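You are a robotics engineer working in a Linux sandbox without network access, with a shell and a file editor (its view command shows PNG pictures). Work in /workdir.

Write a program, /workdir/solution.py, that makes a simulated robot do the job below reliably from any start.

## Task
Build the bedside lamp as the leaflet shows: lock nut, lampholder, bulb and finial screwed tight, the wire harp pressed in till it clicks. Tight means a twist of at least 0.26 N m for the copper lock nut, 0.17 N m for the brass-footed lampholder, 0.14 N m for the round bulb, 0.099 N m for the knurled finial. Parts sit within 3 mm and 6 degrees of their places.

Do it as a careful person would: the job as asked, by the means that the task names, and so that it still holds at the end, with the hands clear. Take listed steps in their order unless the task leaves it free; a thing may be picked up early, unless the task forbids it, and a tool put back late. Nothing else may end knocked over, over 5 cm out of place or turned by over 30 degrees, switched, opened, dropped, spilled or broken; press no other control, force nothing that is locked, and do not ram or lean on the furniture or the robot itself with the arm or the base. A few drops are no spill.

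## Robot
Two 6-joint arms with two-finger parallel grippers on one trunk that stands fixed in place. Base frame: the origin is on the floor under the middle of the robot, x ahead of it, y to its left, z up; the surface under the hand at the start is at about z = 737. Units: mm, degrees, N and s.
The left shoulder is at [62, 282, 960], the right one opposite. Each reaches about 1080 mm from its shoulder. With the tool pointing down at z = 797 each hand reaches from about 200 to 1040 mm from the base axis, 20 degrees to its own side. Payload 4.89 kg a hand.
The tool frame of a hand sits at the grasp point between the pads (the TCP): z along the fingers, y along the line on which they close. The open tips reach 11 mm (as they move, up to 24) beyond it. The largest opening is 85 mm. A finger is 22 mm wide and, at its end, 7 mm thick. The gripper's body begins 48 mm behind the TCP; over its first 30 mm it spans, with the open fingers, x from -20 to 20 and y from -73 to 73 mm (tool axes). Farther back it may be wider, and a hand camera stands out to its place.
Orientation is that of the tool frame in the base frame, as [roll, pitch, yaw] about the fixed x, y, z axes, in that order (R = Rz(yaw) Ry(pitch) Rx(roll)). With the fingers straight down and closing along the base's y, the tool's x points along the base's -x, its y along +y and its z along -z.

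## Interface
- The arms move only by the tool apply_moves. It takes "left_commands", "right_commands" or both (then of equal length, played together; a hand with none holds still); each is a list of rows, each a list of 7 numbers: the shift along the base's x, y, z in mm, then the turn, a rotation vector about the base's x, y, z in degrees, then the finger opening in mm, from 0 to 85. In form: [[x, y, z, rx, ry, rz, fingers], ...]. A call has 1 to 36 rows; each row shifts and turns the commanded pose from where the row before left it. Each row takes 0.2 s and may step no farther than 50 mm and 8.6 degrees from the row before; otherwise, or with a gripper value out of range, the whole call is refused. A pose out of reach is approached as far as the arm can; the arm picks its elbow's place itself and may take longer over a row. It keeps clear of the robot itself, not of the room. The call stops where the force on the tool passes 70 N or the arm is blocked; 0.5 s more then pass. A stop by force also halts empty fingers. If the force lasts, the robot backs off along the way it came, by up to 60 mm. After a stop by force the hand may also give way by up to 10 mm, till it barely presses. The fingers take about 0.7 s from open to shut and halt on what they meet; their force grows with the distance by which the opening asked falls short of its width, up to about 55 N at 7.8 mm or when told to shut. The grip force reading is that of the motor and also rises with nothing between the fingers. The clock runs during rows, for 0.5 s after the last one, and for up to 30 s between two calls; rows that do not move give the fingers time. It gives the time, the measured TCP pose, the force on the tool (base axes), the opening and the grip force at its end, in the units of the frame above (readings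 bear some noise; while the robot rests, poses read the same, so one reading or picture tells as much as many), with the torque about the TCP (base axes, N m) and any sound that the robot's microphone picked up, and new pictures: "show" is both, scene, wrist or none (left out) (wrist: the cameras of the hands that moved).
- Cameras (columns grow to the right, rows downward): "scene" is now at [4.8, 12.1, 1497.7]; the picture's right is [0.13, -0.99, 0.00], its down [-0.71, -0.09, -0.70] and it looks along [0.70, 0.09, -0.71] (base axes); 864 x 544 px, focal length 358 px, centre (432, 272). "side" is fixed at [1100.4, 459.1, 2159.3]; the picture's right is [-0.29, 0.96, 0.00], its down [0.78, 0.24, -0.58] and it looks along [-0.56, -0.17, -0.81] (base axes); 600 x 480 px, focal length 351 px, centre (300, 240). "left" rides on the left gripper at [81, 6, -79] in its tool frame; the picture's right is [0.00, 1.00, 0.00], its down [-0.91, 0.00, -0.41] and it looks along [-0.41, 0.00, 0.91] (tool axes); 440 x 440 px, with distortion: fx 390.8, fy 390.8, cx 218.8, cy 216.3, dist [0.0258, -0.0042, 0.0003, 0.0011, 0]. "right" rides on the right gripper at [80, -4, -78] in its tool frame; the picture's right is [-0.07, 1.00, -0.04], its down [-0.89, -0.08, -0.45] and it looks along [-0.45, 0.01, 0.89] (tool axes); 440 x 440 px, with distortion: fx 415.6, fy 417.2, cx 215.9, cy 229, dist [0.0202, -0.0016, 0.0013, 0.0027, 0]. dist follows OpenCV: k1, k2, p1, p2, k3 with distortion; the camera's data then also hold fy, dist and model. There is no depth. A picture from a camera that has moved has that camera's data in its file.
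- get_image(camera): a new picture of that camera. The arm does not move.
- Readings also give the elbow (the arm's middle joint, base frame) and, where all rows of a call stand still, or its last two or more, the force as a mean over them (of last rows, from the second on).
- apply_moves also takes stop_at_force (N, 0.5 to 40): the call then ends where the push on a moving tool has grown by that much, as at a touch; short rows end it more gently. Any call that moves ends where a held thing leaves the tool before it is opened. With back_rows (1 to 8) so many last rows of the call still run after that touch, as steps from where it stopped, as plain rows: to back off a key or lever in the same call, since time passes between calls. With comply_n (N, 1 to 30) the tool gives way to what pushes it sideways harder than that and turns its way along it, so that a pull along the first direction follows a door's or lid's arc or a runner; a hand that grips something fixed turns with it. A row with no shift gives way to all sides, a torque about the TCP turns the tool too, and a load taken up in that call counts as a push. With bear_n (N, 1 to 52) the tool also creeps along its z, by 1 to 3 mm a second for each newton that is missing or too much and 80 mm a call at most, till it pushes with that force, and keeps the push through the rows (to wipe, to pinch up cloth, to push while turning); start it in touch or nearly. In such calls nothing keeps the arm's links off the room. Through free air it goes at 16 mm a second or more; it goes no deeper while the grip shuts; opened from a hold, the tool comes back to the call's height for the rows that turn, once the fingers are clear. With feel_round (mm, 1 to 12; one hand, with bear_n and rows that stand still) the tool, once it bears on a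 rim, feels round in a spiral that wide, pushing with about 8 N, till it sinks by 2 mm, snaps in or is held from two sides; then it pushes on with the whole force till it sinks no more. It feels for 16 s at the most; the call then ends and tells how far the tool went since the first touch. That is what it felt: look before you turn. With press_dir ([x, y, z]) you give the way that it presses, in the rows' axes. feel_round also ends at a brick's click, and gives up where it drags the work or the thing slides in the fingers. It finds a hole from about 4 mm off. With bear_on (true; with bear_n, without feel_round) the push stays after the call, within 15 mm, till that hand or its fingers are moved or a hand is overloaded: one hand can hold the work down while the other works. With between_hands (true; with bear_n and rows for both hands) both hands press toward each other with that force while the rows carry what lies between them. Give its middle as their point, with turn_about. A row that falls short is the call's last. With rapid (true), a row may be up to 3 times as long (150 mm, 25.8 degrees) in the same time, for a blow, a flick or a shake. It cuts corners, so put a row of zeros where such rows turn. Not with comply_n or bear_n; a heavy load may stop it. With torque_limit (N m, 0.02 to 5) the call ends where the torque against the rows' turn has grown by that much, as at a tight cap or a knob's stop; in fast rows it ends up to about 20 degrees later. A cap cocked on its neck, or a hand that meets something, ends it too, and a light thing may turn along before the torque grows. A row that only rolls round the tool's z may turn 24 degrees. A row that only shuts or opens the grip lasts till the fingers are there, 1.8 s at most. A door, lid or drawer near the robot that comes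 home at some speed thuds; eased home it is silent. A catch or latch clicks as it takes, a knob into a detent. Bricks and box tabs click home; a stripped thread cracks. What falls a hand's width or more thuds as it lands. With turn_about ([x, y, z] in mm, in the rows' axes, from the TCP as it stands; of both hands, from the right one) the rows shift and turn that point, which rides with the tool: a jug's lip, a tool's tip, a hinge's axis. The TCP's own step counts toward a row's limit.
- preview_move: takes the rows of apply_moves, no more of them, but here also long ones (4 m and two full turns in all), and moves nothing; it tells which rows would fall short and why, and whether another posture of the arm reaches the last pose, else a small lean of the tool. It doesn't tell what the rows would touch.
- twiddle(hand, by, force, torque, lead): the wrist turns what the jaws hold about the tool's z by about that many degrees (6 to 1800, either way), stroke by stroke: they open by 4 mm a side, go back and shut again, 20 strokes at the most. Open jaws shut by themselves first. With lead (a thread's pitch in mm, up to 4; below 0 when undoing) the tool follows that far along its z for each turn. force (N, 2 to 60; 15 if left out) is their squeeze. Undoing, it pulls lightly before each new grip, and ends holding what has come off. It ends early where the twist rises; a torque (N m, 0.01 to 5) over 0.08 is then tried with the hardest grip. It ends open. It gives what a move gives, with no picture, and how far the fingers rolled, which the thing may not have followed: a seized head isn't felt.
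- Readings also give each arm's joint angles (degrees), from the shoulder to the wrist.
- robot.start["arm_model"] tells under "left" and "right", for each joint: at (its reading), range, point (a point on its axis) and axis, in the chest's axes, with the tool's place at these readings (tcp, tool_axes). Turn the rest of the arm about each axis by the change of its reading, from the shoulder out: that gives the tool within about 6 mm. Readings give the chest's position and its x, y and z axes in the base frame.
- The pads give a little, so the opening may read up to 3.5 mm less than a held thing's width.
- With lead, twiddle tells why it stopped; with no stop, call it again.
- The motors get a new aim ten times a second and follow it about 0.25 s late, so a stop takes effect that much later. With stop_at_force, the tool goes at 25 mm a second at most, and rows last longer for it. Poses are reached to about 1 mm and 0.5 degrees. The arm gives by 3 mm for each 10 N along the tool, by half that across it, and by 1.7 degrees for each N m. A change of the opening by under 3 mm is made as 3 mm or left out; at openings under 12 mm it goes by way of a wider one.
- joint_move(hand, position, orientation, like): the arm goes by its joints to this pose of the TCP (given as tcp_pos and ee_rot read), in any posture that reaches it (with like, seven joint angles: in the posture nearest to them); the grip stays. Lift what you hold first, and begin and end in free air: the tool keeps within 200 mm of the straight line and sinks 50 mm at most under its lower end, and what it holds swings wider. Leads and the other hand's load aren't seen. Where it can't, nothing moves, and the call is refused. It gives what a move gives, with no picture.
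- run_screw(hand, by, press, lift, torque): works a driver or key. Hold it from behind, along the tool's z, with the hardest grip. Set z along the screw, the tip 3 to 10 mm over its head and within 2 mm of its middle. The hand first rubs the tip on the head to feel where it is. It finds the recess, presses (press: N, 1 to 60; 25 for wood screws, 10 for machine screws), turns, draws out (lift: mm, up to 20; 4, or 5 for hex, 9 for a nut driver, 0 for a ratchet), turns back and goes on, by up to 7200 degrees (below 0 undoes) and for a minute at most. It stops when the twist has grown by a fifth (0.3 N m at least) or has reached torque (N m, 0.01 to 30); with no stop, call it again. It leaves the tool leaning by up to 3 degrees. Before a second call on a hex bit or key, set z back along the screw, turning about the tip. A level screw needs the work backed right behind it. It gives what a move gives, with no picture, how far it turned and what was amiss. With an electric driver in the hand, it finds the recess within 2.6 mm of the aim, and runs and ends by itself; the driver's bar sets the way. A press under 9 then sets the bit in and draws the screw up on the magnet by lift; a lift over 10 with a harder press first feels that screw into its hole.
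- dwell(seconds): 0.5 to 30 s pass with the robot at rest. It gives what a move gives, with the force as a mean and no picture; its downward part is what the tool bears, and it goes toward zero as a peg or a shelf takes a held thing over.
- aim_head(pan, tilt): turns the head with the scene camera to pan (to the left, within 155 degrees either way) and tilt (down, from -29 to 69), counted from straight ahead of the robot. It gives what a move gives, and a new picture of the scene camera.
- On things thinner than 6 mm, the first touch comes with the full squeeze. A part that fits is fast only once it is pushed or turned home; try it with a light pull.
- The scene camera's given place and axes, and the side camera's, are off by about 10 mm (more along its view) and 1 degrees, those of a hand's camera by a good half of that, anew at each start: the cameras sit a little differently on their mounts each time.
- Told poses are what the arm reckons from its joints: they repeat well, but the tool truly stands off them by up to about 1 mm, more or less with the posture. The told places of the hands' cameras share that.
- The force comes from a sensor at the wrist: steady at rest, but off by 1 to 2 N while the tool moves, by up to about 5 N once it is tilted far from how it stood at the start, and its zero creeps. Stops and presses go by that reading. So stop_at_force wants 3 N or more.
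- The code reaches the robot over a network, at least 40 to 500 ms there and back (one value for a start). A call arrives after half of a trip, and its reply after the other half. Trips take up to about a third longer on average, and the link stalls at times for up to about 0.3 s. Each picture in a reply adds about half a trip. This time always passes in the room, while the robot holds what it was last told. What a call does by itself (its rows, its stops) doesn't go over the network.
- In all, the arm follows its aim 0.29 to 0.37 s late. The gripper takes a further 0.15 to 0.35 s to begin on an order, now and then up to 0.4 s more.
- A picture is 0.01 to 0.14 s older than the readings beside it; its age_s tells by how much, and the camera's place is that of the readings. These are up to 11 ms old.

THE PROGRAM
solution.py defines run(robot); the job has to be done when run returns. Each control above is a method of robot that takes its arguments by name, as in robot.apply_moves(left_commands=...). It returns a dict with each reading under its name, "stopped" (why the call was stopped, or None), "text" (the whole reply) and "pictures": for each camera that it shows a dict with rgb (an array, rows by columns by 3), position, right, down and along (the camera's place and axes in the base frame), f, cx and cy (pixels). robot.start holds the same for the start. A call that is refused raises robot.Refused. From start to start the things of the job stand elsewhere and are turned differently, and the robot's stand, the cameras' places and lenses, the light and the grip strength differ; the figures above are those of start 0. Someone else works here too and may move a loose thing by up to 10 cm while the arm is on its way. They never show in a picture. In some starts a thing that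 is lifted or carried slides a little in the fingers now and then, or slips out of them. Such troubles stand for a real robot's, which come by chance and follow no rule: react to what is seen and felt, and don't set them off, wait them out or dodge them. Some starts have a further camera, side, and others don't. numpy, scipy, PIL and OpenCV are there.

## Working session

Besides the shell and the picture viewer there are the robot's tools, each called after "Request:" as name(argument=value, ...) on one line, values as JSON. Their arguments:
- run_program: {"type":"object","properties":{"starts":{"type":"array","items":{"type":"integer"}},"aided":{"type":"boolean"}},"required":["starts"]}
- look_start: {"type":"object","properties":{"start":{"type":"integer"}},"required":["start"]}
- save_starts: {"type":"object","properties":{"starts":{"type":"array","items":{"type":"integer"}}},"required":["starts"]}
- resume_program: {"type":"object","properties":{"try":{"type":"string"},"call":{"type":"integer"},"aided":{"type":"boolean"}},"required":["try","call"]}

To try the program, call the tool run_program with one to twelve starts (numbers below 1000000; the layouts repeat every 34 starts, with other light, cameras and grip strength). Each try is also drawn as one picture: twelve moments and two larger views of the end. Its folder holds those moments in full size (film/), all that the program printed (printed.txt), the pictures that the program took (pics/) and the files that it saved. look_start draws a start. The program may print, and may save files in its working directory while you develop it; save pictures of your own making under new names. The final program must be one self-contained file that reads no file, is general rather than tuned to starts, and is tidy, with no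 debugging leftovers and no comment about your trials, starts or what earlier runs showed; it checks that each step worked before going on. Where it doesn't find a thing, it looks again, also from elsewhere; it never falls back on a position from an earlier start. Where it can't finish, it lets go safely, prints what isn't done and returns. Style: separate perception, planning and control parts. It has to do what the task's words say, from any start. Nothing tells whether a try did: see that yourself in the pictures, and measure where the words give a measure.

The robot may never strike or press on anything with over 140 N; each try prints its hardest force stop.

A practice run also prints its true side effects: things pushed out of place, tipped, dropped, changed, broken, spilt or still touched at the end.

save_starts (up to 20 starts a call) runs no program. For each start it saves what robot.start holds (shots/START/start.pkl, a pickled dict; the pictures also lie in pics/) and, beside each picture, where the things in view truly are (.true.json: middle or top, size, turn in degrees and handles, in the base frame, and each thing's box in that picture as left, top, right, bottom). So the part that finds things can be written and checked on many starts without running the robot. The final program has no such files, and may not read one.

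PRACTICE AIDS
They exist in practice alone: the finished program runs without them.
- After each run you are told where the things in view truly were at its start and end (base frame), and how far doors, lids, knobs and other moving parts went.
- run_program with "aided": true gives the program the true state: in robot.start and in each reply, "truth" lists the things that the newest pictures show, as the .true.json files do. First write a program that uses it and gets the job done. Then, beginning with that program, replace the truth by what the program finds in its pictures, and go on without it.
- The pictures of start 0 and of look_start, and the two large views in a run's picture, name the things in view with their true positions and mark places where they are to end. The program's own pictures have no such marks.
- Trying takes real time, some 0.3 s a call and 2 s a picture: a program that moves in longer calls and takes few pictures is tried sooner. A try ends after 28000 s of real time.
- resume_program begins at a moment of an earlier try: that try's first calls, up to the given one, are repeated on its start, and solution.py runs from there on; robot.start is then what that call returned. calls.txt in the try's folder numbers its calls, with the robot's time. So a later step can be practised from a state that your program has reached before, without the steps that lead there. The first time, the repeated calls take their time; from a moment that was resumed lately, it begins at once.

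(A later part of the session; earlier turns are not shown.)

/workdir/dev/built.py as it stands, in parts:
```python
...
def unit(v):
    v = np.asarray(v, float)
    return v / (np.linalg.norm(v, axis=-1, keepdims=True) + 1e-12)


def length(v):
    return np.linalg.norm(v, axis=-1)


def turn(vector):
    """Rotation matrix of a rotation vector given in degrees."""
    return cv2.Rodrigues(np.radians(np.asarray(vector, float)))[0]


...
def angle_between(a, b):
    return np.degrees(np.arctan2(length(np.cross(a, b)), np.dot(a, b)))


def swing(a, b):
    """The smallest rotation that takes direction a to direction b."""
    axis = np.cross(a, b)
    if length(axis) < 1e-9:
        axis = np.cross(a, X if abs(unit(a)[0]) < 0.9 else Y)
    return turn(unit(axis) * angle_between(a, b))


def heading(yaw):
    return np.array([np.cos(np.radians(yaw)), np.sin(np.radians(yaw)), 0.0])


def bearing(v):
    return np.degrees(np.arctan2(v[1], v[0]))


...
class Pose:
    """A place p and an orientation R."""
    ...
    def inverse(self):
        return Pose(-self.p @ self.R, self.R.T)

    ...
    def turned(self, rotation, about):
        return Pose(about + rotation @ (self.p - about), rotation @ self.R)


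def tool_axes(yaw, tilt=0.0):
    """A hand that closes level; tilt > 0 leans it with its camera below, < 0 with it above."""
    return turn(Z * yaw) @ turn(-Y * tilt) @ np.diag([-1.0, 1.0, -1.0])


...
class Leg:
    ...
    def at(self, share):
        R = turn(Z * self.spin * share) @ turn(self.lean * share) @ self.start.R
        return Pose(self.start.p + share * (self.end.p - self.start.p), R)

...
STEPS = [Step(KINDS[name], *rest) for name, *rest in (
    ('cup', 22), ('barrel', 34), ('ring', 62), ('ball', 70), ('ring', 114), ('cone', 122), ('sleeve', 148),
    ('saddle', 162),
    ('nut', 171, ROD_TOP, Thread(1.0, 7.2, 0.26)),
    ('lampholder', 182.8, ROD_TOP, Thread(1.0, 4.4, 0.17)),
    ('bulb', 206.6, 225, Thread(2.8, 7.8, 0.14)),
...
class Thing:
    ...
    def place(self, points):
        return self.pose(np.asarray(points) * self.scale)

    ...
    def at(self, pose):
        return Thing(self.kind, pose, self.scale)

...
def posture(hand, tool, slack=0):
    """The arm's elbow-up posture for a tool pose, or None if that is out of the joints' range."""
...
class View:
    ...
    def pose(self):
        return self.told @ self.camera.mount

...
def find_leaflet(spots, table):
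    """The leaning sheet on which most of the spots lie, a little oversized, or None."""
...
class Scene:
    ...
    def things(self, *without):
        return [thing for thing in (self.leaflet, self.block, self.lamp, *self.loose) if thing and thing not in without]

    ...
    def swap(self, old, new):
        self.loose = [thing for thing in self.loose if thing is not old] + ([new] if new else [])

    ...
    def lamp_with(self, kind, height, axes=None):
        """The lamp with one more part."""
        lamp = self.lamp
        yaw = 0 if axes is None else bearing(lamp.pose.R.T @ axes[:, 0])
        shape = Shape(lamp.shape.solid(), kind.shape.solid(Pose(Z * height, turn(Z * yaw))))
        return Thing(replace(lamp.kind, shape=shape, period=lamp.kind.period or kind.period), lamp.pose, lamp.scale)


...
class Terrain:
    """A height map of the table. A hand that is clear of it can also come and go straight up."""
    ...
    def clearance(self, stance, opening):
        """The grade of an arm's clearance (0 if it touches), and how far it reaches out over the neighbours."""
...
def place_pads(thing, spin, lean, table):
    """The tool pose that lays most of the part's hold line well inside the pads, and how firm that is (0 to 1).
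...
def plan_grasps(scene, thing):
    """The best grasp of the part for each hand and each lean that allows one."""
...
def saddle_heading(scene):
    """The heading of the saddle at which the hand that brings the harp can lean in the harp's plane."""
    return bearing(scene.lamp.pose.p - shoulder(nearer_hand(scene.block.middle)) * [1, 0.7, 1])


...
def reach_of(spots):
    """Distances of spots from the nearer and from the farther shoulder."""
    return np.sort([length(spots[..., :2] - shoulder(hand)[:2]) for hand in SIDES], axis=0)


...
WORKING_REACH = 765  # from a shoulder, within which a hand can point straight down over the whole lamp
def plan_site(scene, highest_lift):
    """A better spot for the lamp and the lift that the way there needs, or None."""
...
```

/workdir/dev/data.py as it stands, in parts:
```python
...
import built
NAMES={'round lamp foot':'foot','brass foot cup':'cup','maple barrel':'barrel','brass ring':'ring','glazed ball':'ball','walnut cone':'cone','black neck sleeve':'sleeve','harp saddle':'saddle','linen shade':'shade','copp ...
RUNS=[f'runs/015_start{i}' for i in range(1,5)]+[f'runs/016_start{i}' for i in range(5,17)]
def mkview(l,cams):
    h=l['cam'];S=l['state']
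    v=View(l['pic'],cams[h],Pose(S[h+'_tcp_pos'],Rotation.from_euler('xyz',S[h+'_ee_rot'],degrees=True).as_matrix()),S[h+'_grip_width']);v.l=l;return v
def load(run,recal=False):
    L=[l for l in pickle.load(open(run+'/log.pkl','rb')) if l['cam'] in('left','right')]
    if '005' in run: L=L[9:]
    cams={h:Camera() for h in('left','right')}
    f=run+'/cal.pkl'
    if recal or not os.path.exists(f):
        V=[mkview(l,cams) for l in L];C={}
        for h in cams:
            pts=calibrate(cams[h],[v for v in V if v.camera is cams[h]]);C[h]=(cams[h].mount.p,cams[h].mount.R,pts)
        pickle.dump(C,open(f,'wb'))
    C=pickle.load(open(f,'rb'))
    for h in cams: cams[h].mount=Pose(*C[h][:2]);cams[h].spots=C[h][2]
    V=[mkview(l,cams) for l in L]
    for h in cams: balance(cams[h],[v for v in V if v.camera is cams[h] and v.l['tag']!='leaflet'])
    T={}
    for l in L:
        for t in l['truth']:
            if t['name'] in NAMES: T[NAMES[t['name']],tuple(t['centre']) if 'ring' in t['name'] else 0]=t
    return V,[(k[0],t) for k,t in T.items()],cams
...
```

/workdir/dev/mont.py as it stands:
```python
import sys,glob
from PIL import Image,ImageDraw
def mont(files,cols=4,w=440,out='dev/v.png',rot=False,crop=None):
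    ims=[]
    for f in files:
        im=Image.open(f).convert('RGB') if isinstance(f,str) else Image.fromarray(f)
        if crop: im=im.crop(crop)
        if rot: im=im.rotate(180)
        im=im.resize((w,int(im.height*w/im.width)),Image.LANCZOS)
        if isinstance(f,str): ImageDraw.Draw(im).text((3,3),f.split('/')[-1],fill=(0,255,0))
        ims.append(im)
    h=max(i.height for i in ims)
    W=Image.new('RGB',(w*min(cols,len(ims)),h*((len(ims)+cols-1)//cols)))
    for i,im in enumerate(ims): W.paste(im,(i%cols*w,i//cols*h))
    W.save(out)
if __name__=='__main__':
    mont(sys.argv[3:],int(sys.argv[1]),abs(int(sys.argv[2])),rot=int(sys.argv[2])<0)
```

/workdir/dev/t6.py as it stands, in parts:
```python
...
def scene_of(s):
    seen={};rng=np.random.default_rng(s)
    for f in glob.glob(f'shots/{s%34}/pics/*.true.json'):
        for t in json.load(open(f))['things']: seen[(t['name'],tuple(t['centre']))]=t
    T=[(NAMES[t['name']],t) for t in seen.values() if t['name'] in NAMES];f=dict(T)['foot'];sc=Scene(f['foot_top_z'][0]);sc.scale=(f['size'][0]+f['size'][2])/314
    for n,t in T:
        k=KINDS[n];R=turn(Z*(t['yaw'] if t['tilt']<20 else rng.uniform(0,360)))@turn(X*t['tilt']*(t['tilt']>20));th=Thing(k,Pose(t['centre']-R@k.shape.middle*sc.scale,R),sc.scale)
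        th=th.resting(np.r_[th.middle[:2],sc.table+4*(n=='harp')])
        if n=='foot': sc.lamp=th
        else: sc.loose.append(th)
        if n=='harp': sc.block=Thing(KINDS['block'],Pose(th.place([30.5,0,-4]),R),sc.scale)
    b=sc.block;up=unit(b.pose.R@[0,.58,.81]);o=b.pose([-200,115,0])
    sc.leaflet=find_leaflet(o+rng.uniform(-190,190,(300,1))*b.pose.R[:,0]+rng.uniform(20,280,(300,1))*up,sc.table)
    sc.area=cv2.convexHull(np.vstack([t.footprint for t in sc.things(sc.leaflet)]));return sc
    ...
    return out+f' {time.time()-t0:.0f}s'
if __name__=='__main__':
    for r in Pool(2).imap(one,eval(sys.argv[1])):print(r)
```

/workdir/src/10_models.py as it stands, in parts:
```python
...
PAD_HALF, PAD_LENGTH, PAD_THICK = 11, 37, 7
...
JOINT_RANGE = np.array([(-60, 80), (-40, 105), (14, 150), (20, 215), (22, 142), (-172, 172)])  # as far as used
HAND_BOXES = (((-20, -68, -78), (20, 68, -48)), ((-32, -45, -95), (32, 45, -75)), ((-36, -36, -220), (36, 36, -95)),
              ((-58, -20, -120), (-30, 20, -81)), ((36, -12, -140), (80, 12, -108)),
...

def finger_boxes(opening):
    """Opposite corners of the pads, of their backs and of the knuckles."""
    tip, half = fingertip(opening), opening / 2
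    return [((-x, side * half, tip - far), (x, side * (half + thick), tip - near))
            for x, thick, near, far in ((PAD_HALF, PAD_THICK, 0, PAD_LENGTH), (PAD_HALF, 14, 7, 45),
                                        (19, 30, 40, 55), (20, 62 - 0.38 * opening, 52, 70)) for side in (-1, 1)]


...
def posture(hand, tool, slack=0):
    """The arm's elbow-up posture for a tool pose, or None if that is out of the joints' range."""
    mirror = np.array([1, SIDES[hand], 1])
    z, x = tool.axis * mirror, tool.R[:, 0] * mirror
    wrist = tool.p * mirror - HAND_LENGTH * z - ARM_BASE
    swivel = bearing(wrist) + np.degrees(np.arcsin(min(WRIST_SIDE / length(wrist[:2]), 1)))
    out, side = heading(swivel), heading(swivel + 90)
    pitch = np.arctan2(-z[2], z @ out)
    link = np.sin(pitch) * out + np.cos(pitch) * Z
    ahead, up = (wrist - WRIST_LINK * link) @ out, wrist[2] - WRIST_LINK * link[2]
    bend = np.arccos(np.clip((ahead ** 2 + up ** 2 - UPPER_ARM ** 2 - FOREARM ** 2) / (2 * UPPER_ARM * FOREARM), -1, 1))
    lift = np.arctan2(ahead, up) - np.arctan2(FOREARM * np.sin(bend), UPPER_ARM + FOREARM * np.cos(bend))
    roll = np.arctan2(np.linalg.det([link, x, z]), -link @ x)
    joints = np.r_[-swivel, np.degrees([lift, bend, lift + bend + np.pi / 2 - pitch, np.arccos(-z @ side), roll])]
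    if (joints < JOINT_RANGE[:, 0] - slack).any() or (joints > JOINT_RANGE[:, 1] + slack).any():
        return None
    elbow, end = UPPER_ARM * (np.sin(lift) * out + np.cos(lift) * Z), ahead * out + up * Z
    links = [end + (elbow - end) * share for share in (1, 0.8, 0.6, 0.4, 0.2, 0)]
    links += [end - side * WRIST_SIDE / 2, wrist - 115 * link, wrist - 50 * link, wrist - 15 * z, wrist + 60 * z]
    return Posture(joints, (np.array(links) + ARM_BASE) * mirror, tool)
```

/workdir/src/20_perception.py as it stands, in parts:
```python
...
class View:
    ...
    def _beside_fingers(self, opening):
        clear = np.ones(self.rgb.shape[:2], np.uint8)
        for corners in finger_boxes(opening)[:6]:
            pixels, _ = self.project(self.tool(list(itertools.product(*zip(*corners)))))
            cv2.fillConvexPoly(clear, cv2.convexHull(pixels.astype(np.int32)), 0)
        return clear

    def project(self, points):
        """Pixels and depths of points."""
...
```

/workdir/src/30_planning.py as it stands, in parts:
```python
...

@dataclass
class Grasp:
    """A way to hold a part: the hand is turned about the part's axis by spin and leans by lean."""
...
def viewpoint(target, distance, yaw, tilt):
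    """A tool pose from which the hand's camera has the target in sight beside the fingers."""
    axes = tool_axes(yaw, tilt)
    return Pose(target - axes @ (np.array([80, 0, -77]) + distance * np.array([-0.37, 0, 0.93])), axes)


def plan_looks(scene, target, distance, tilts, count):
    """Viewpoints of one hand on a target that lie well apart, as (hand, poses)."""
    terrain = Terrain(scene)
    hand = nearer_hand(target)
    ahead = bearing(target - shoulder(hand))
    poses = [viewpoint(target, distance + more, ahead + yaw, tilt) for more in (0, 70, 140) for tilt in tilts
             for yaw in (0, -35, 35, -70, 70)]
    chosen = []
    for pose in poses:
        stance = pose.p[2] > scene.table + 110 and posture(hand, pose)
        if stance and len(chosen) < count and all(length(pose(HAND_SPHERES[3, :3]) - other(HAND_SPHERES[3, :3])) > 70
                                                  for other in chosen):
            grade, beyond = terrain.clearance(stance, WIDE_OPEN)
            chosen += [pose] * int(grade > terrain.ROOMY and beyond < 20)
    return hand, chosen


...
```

View /workdir/dev/v.png

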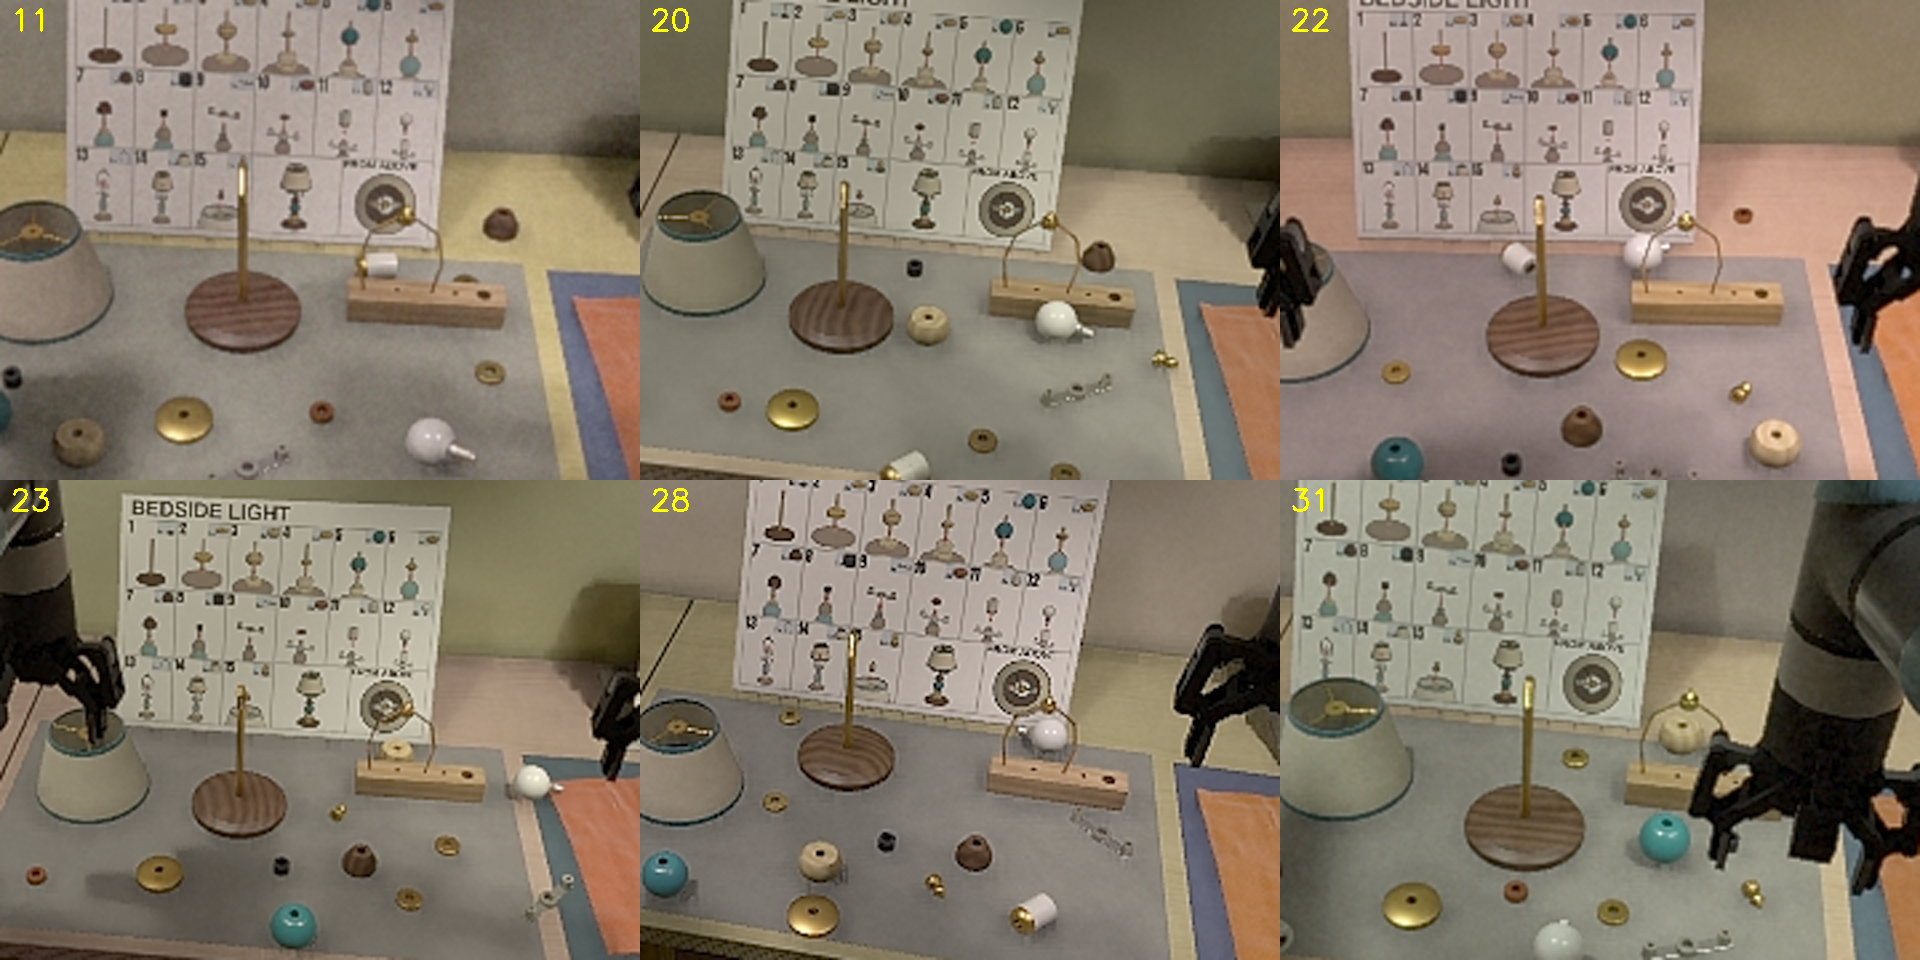

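```bash
cd /workdir && cat > dev/t7.py <<'E'
# why does planning fail?
from t6 import *
def setup(s,name,where=None):
    sc=scene_of(s)
    for i,st in enumerate(STEPS):
        if i<=7 and reach_of(sc.lamp.pose.p)[0]>WORKING_REACH:
            p=plan_site(sc,0 if i<7 else 70)
            if p: sc.lamp=sc.lamp.at(Pose(p[0]))
        c=[t for t in sc.loose if t.kind is st.kind]
        if st.kind.name==name and (name!='ring' or c[0].middle[0]>900): return sc,st,c[0]
        if c: sc.swap(c[0],None)
        sc.lamp=sc.lamp_with(st.kind,st.seat,turn(Z*saddle_heading(sc)))
def why(a):
    s,name=a.split(':');sc,st,th=setup(int(s),name);G=plan_grasps(sc,th)
    out=f'{a} {th.middle[:2].round()} axis {bearing(th.pose.axis):.0f} rel {sc.block.pose.inverse(th.middle)[:2].round()} grasps '+' '.join(f'{g.hand[0]}{g.lean}:{g.cost:.0f}' for g in G[:6])+f' n={len(G)}'
    if not G:
        for o in sc.things(th):
            if length(o.middle-th.middle)<o.reach+120:
                s2=copy.copy(sc);s2.things=lambda *w,o=o:[t for t in sc.things(*w) if t is not o]
                out+=f' -{o.kind.name}:{len(plan_grasps(s2,th))}'
        s2=copy.copy(sc);s2.things=lambda *w:[];out+=f' -all:{len(plan_grasps(s2,th))}'
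    return out
if __name__=='__main__':
    for r in Pool(2).imap(why,sys.argv[1:]):print(r)
E
export OMP_NUM_THREADS=1; python3 dev/t7.py 5:finial 8:saddle 9:saddle 11:cone 11:lampholder 12:finial 13:cone 14:finial 15:finial 16:finial 18:finial 20:cone 20:bulb 22:nut 23:barrel 28:bulb 29:bulb 31:barrel 32:saddle 32:finial 33:ring 33:saddle 0:harp 2:harp 7:harp 10:harp
python3 - <<'E'
import sys;sys.path.insert(0,'/workdir/dev')
from data import *
for run in RUNS[:16]:
    L=pickle.load(open(run+'/log.pkl','rb'));T=[t for l in L for t in l['truth']]
    H=[t for t in T if t['name']=='wire harp'][0];lf=[t for t in T if t['name']=='leaflet' and abs(t['centre'][1]-100)<250][0]
    P=Pose(H['centre'],turn(Z*H['yaw']));C=pickle.load(open(run+'/cal.pkl','rb'));F=[t for t in T if t['name']=='round lamp foot'][0]
    m=find_leaflet(np.vstack([c[2] for c in C.values()]),F['foot_top_z'][0]);half=m.shape.edges[:,0].max()
    print(run[14:],P.inverse(lf['centre']).round(),lf['size'],lf['tilt'],np.subtract(lf['foot_top_z'],F['foot_top_z'][0]),'model',P.inverse(m.place([[-half,0,0],[half,0,0],[0,350,0]])).round().tolist())
E
```

```text
5:finial [962. -31.] axis 96 rel [-97.  46.] grasps  n=0 -leaflet:0 -block:4 -all:4
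8:saddle [771. -55.] axis 0 rel [-134. -143.] grasps  n=0 -leaflet:0 -block:0 -foot:0 -bulb:24 -harp:0 -all:31
9:saddle [ 955. -163.] axis 0 rel [-7. 65.] grasps  n=0 -leaflet:0 -block:0 -harp:0 -all:0
11:cone [1059. -239.] axis 0 rel [ 98. 160.] grasps  n=0 -leaflet:0 -block:0 -all:0
11:lampholder [960. -86.] axis -44 rel [-53.  59.] grasps  n=0 -leaflet:0 -block:0 -harp:20 -all:38
12:finial [ 755. -191.] axis -22 rel [ 135. -172.] grasps r110:30 r115:31 r120:32 r105:32 r125:32 r-110:33 n=23
13:cone [957. -98.] axis 0 rel [-43.  77.] grasps  n=0 -leaflet:0 -block:0 -harp:12 -all:24
14:finial [968.  41.] axis 163 rel [-95.  59.] grasps  n=0 -leaflet:0 -block:0 -foot:2 -all:2
15:finial [631.  18.] axis 34 rel [-101. -254.] grasps  n=0 -foot:60 -all:60
16:finial [765.  79.] axis -56 rel [ -86. -116.] grasps  n=0 -leaflet:0 -block:0 -foot:64 -all:64
18:finial [773.   5.] axis 11 rel [ -74. -134.] grasps  n=0 -leaflet:0 -block:0 -foot:58 -all:58
20:cone [1052. -154.] axis 0 rel [ 52. 104.] grasps  n=0 -leaflet:0 -block:0 -bulb:0 -harp:0 -all:0
20:bulb [ 903. -112.] axis 76 rel [  5. -43.] grasps  n=0 -leaflet:0 -block:0 -harp:0 -finial:0 -all:48
22:nut [1046. -112.] axis 0 rel [ 57. 170.] grasps  n=0 -leaflet:0 -block:0 -bulb:0 -all:0
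23:barrel [972.  -1.] axis 0 rel [-27.  50.] grasps  n=0 -leaflet:0 -block:0 -harp:4 -finial:0 -all:21
28:bulb [984.  31.] axis -131 rel [-21.  86.] grasps  n=0 -leaflet:0 -block:0 -harp:4 -all:18
29:bulb [ 850. -197.] axis 92 rel [-16. -53.] grasps  n=0 -leaflet:0 -block:0 -harp:0 -finial:0 -all:63
31:barrel [992.  71.] axis 0 rel [-29.  94.] grasps  n=0 -leaflet:0 -block:0 -ring:0 -harp:0 -all:13
32:saddle [945. -82.] axis 0 rel [-49.  57.] grasps  n=0 -leaflet:0 -block:0 -harp:0 -all:3
32:finial [806. -28.] axis 46 rel [-98. -83.] grasps  n=0 -leaflet:0 -block:0 -foot:53 -all:53
33:ring [ 955. -116.] axis 0 rel [-51.  48.] grasps  n=0 -leaflet:0 -block:0 -cone:0 -bulb:0 -harp:8 -finial:0 -all:23
33:saddle [ 894. -271.] axis 0 rel [107.  -5.] grasps  n=0 -block:5 -harp:0 -all:5
0:harp [ 872. -143.] axis 0 rel [-31.   0.] grasps r0:2 r20:2 r10:2 r35:2 r30:2 r45:2 n=19
2:harp [883. -56.] axis 0 rel [-28.   0.] grasps r20:2 r30:2 r35:2 r40:2 r45:2 r50:2 n=20
7:harp [874. -21.] axis 0 rel [-29.   0.] grasps l55:1 r30:2 r20:2 r40:2 r35:2 r50:2 n=24
10:harp [914. -71.] axis 0 rel [-29.   0.] grasps l55:1 r40:2 r35:2 r-50:2 r50:2 r45:2 n=24
1 [-209.  219.   56.] [399.0, 183.0, 252.0] 0 [  0. 252.] model [[-419.0, 122.0, -70.0], [-6.0, 128.0, -70.0], [-215.0, 300.0, 233.0]]
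2 [-210.  202.   66.] [420.0, 193.0, 265.0] 0 [  0. 265.] model [[-435.0, 108.0, -67.0], [11.0, 100.0, -67.0], [-209.0, 278.0, 236.0]]
3 [-169.  208.   71.] [452.0, 207.0, 286.0] 0 [  1. 286.] model [[-413.0, 101.0, -72.0], [50.0, 99.0, -72.0], [-180.0, 275.0, 231.0]]
4 [-279.  200.   61.] [411.0, 188.0, 259.0] 0 [  0. 259.] model [[-497.0, 98.0, -68.0], [-60.0, 108.0, -68.0], [-282.0, 278.0, 235.0]]
5 [-146.  206.   61.] [409.0, 188.0, 258.0] 0 [  0. 259.] model [[-366.0, 113.0, -68.0], [55.0, 105.0, -68.0], [-152.0, 286.0, 234.0]]
6 [-174.  209.   66.] [424.0, 195.0, 268.0] 0 [  1. 268.] model [[-402.0, 107.0, -68.0], [31.0, 111.0, -68.0], [-187.0, 283.0, 236.0]]
7 [-162.  203.   60.] [407.0, 186.0, 257.0] 0 [  0. 257.] model [[-387.0, 125.0, -68.0], [43.0, 89.0, -68.0], [-157.0, 282.0, 235.0]]
8 [-171.  211.   67.] [432.0, 198.0, 273.0] 0 [  0. 273.] model [[-405.0, 110.0, -69.0], [43.0, 106.0, -69.0], [-179.0, 284.0, 234.0]]
9 [-163.  210.   70.] [430.0, 197.0, 272.0] 0 [  0. 272.] model [[-387.0, 101.0, -66.0], [53.0, 114.0, -66.0], [-172.0, 283.0, 237.0]]
10 [-285.  204.   57.] [395.0, 181.0, 249.0] 0 [  0. 249.] model [[-503.0, 126.0, -68.0], [-83.0, 96.0, -68.0], [-281.0, 285.0, 235.0]]
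11 [-172.  214.   65.] [438.0, 201.0, 277.0] 0 [  0. 277.] model [[-404.0, 109.0, -73.0], [52.0, 112.0, -73.0], [-178.0, 286.0, 230.0]]
12 [-126.  210.   58.] [395.0, 181.0, 249.0] 0 [  0. 249.] model [[-338.0, 110.0, -67.0], [82.0, 125.0, -67.0], [-134.0, 293.0, 236.0]]
13 [-181.  207.   59.] [399.0, 183.0, 252.0] 0 [  0. 252.] model [[-396.0, 107.0, -67.0], [15.0, 115.0, -67.0], [-194.0, 286.0, 236.0]]
14 [-174.  214.   64.] [429.0, 197.0, 271.0] 0 [  0. 271.] model [[-398.0, 107.0, -71.0], [49.0, 117.0, -71.0], [-178.0, 288.0, 232.0]]
15 [-150.  207.   63.] [428.0, 196.0, 271.0] 0 [  0. 271.] model [[-381.0, 102.0, -72.0], [57.0, 107.0, -72.0], [-164.0, 281.0, 230.0]]
16 [-154.  207.   54.] [388.0, 178.0, 245.0] 0 [  0. 245.] model [[-362.0, 126.0, -69.0], [48.0, 106.0, -69.0], [-149.0, 290.0, 234.0]]
```

```bash
cd /workdir && cat > dev/t8.py <<'E'
# brute force over general hand orientations for cramped parts
from t7 import *
def brute(a):
    s,name=a.split(':');sc,st,th=setup(int(s),name);T=Terrain(sc,th);res=[]
    for yaw,tilt,side in itertools.product(range(0,360,10),range(-65,50,5),(0,-8,8,-16,16,-24,24)):
        ax=tool_axes(yaw,tilt);ax=turn(heading(yaw)*side)@ax
        y=ax[:,1];skew=abs(90-angle_between(y,th.pose.axis))
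        if skew>(60 if th.kind.rolls else 25): continue
        z=unit(th.pose.axis-y*(y@th.pose.axis));t2=th.at(th.pose.turned(swing(th.pose.axis,z),th.handle))
        if not any(posture(h,Pose(th.handle-15*ax[:,2],ax),8) for h in SIDES): continue
        L=t2.pose.R.T@ax;spin=bearing(L[:,1])-90;L=turn(-Z*spin)@L;lean=np.degrees(np.arctan2(L[0,2],-L[2,2]))
        assert np.allclose(t2.pose.R@tool_axes(spin,lean),ax,atol=1e-3)
        tool,f=place_pads(t2,spin,lean,sc.table)
        for h in SIDES:
            p=f>.3 and posture(h,tool)
            if p:
                g,b=T.clearance(p,th.width+8)
                if g: res.append((round(skew),abs(side),-g,round(b),h[0],yaw,tilt,round(f,2)))
    res=[tuple(x if isinstance(x,str) else float(x) for x in r) for r in sorted(res)];best=[];g=0
    for r in res:
        if r[2]<g: best.append(r);g=r[2]
    return f'{a} rel {sc.block.pose.inverse(th.middle)[:2].round()} n={len(res)} '+' '.join('(skew %d side %d g%d b%d %s yaw %d tilt %d f%.2f)'%r for r in best[:1]+best[1:][-1:])
if __name__=='__main__':
    for r in Pool(2).imap(brute,sys.argv[1:]):print(r)
E
export OMP_NUM_THREADS=1; time python3 dev/t8.py 5:finial 8:saddle 9:saddle 11:cone 11:lampholder 13:cone 14:finial 20:cone 20:bulb 22:nut 23:barrel 28:bulb 29:bulb 31:barrel 32:saddle 33:ring 33:saddle
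```

```text
5:finial rel [-97.  46.] n=9 (skew 8 side 16 g-1 b0 r yaw 90 tilt 0 f0.57) (skew 18 side 16 g-2 b0 r yaw 80 tilt 5 f0.49)
8:saddle rel [-134. -143.] n=98 (skew 0 side 0 g-3 b0 l yaw 230 tilt 0 f0.60)
9:saddle rel [-7. 65.] n=0 
11:cone rel [ 98. 160.] n=61 (skew 0 side 0 g-5 b299 r yaw 60 tilt 45 f0.50)
11:lampholder rel [-53.  59.] n=0 
13:cone rel [-43.  77.] n=1 (skew 0 side 0 g-2 b0 r yaw 220 tilt -10 f0.48)
14:finial rel [-95.  59.] n=0 
20:cone rel [ 52. 104.] n=29 (skew 0 side 0 g-3 b144 r yaw 20 tilt 30 f0.46)
20:bulb rel [  5. -43.] n=150 (skew 14 side 24 g-1 b0 l yaw 50 tilt 30 f0.84) (skew 40 side 24 g-3 b0 r yaw 10 tilt 35 f0.88)
22:nut rel [ 57. 170.] n=27 (skew 0 side 0 g-4 b312 r yaw 240 tilt -50 f0.50)
23:barrel rel [-27.  50.] n=0 
28:bulb rel [-21.  86.] n=4 (skew 16 side 24 g-1 b31 r yaw 20 tilt 25 f0.77)
29:bulb rel [-16. -53.] n=874 (skew 2 side 24 g-1 b0 r yaw 80 tilt 15 f0.96) (skew 43 side 24 g-4 b0 l yaw 200 tilt -50 f0.84)
31:barrel rel [-29.  94.] n=0 
32:saddle rel [-49.  57.] n=0 
33:ring rel [-51.  48.] n=0 
33:saddle rel [107.  -5.] n=275 (skew 0 side 0 g-4 b85 r yaw 60 tilt -5 f0.52)
real	0m26.862s
user	0m50.170s
sys	0m0.245s
```

```bash
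cd /workdir && ls runs/005_start0/pics | head -60 | tr '\n' ' '; python3 - <<'E'
import sys;sys.path.insert(0,'/workdir/dev')
from data import *
L=pickle.load(open('runs/005_start0/log.pkl','rb'))
for i,l in enumerate(L[:14]):print(i,l['tag'],l['cam'],l['state']['left_tcp_pos'],l['state']['left_ee_rot'],l['state']['left_grip_width'],l['state']['right_tcp_pos'],l['state']['right_ee_rot'],l['state']['right_grip_width'])
E
```

```text
000_left.json 000_left.png 000_right.json 000_right.png 000_scene.json 000_scene.png 000_side.json 000_side.png 006_right.json 006_right.png 008_right.json 008_right.png 011_right.json 011_right.png 012_left.json 012_left.png 014_right.json 014_right.png 016_right.json 016_right.png 019_right.json 019_right.png 022_right.json 022_right.png 023_scene.json 023_scene.png 025_right.json 025_right.png 032_right.json 032_right.png 035_right.json 035_right.png 039_right.json 039_right.png 043_right.json 043_right.png 046_right.json 046_right.png 050_right.json 050_right.png 054_right.json 054_right.png 058_right.json 058_right.png 062_right.json 062_right.png 065_right.json 065_right.png 069_right.json 069_right.png 073_right.json 073_right.png 076_right.json 076_right.png 080_right.json 080_right.png 083_right.json 083_right.png 087_right.json 087_right.png 0 grip right [650.4, 149.6, 1050.1] [180.0, 0.0, -179.9] 85.2 [595.9, -45.0, 1243.4] [-179.9, 44.9, -100.1] 85.2
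1 grip right [650.4, 149.6, 1050.1] [180.0, 0.0, -179.9] 0.0 [595.9, -45.0, 1243.3] [-179.9, 44.9, -100.1] 85.2
2 grip right [650.3, 149.5, 1050.1] [-179.9, 0.0, 89.9] 0.0 [596.0, -45.0, 1243.3] [-179.9, 44.9, -100.1] 85.2
3 closed left [650.3, 149.5, 1050.1] [-179.9, 0.0, 89.9] 0.0 [596.0, -45.0, 1243.3] [-179.9, 44.9, -100.1] 85.2
4 grip right [650.3, 149.5, 1050.1] [-179.9, 0.0, 90.0] 20.1 [596.0, -45.0, 1243.3] [-179.9, 44.9, -100.1] 85.2
5 grip right [650.3, 149.5, 1050.1] [-179.9, 0.0, 90.0] 45.0 [596.0, -45.0, 1243.3] [-179.9, 44.9, -100.1] 85.2
6 grip right [650.3, 149.5, 1050.1] [-179.9, 0.0, 90.0] 84.9 [596.0, -45.0, 1243.3] [-179.9, 44.9, -100.1] 85.2
7 grip right [650.3, 149.3, 1050.3] [-180.0, 0.1, -89.9] 84.9 [596.0, -45.0, 1243.3] [-179.9, 44.9, -100.1] 85.2
8  scene [650.3, 149.3, 1050.3] [-180.0, 0.1, -89.9] 84.9 [596.0, -45.0, 1243.3] [-179.9, 44.9, -100.1] 85.2
9 grip right [650.1, 150.2, 929.8] [179.9, -0.2, 179.8] 84.9 [595.9, -45.0, 1243.4] [-179.9, 44.9, -100.1] 85.2
10  right [550.4, 480.0, 1100.1] [179.9, -0.2, 180.0] 84.9 [671.2, -230.4, 856.0] [-179.9, 0.0, 179.8] 85.2
11  right [550.4, 480.0, 1100.1] [179.9, -0.2, 180.0] 84.9 [676.8, -248.2, 854.7] [179.9, 4.7, -100.2] 85.2
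12  right [550.3, 480.0, 1100.1] [179.9, -0.2, 180.0] 84.9 [683.4, -251.0, 854.3] [179.8, -14.9, 100.1] 85.2
13  right [550.3, 480.0, 1100.1] [179.9, -0.2, 180.0] 84.9 [615.0, -230.8, 816.2] [179.9, 34.9, 179.9] 85.2
```

```bash
cd /workdir && python3 - <<'E'
p='src/10_models.py';s=open(p).read()
a=s.index("HAND_BOXES = ");b=s.index("@dataclass\nclass Posture")
s=s[:a]+'''HAND_SPHERES = np.array([(0, 0, -5, 45), (0, 0, -60, 72), (0, 0, -110, 62), (0, 0, -180, 52), (82, 0, -95, 34)])
HAND_CAMERA = np.array([80, 0, -77])
LINK_RADIUS = 50


def fingertip(opening):
    """How far beyond the tool's centre point the fingers reach."""
    return -33 + np.sqrt(57 ** 2 - (opening / 2 - 6) ** 2)


def finger_boxes(opening):
    """Opposite corners of the pads, of their backs and of the last joints."""
    tip, half = fingertip(opening), opening / 2
    return [((-x, side * half, tip - far), (x, side * (half + thick), tip - near))
            for x, thick, near, far in ((PAD_HALF, PAD_THICK, 0, PAD_LENGTH), (PAD_HALF, 14, 7, 45), (19, 30, 40, 55))
            for side in (-1, 1)]


def box_points(boxes, spacing):
    """Points on the faces of boxes."""
    points = []
    for corners in boxes:
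        lines = [np.linspace(a, b, int(abs(b - a) / spacing) + 2) for a, b in zip(*corners)]
        grid = np.stack(np.meshgrid(*lines), -1).reshape(-1, 3)
        points.append(grid[((grid == corners[0]) | (grid == corners[1])).any(1)])
    return np.vstack(points)


HAND_POINTS = np.vstack([
    [38 * heading(yaw) - Z * back for yaw in range(0, 360, 12) for back in range(96, 225, 9)],  # the body
    box_points([((-20, -38, -78), (20, 38, -62)), ((-31, -42, -100), (31, 42, -78)),  # the palm
                ((-58, -20, -120), (-30, 20, -81)), ((36, -12, -140), (80, 12, -108)),  # the plug and the bracket
                ((64, -21, -112), (88, 21, -74)), ((80, -21, -112), (101, 21, -80))], 9)])  # the camera


@lru_cache(maxsize=None)
def finger_points(opening):
    """Points on the fingers and on the outer links that drive them."""
    boxes, tip = finger_boxes(opening), fingertip(opening)
    crank = np.radians(33) - np.arcsin((opening / 2 - 6) / 57)
    knuckle = (37 + 32 * np.cos(crank), -82 + 32 * np.sin(crank))
    links = np.vstack([np.linspace((opening / 2 + 31, tip - 47), knuckle, 8), np.linspace(knuckle, (42, -98), 5)])
    return np.vstack([box_points(boxes[:4], 4), box_points(boxes[4:], 7),
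                      [(x, side * y, z) for y, z in links for side in (-1, 1) for x in (-14, -7, 0, 7, 14)]])


'''+s[b:]
s=s.replace("wrist - 50 * link, wrist - 15 * z, wrist + 60 * z]","wrist - 50 * link, wrist - 15 * z]")
open(p,'w').write(s)
p='src/20_perception.py';s=open(p).read();s=s.replace("finger_boxes(opening)[:6]","finger_boxes(opening)");open(p,'w').write(s)
p='src/30_planning.py';s=open(p).read();s=s.replace("HAND_SPHERES[3, :3]","HAND_CAMERA").replace("np.array([80, 0, -77])","HAND_CAMERA");open(p,'w').write(s)
E
python3 - <<'E'
import sys;sys.path.insert(0,'/workdir/dev')
from data import *
L=pickle.load(open('runs/005_start0/log.pkl','rb'));V,T,cams=load('runs/005_start0');ims=[]
for i in (1,2,5,6):
    l=L[i];v=mkview(l,cams);S=l['state'];P=Pose(S['left_tcp_pos'],Rotation.from_euler('xyz',S['left_ee_rot'],degrees=True).as_matrix())
    im=cv2.resize(np.clip(255*(v.rgb/255.)**.5,0,255).astype('u1'),None,fx=2,fy=2)
    for pts,c in((HAND_POINTS,(0,255,0)),(finger_points(round(S['left_grip_width'])),(255,0,255))):
        for u in v.project(P(pts))[0]: cv2.circle(im,tuple((u*2).astype(int)),1,c,-1)
    ims.append(im)
mont(ims,2,600)
E
export OMP_NUM_THREADS=1; time python3 dev/t8.py 5:finial 9:saddle 11:lampholder 13:cone 14:finial 23:barrel 28:bulb 31:barrel 32:saddle 33:ring
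```

```text
5:finial rel [-97.  46.] n=9 (skew 8 side 16 g-1 b0 r yaw 90 tilt 0 f0.57) (skew 18 side 16 g-2 b0 r yaw 80 tilt 5 f0.49)
9:saddle rel [-7. 65.] n=16 (skew 0 side 0 g-2 b0 r yaw 90 tilt 30 f0.46)
11:lampholder rel [-53.  59.] n=0 
13:cone rel [-43.  77.] n=9 (skew 0 side 0 g-2 b0 r yaw 90 tilt 30 f0.46)
14:finial rel [-95.  59.] n=0 
23:barrel rel [-27.  50.] n=0 
28:bulb rel [-21.  86.] n=23 (skew 1 side 24 g-2 b230 r yaw 40 tilt 35 f0.76)
31:barrel rel [-29.  94.] n=0 
32:saddle rel [-49.  57.] n=0 
33:ring rel [-51.  48.] n=0 
real	0m15.265s
user	0m28.108s
sys	0m0.155s
```

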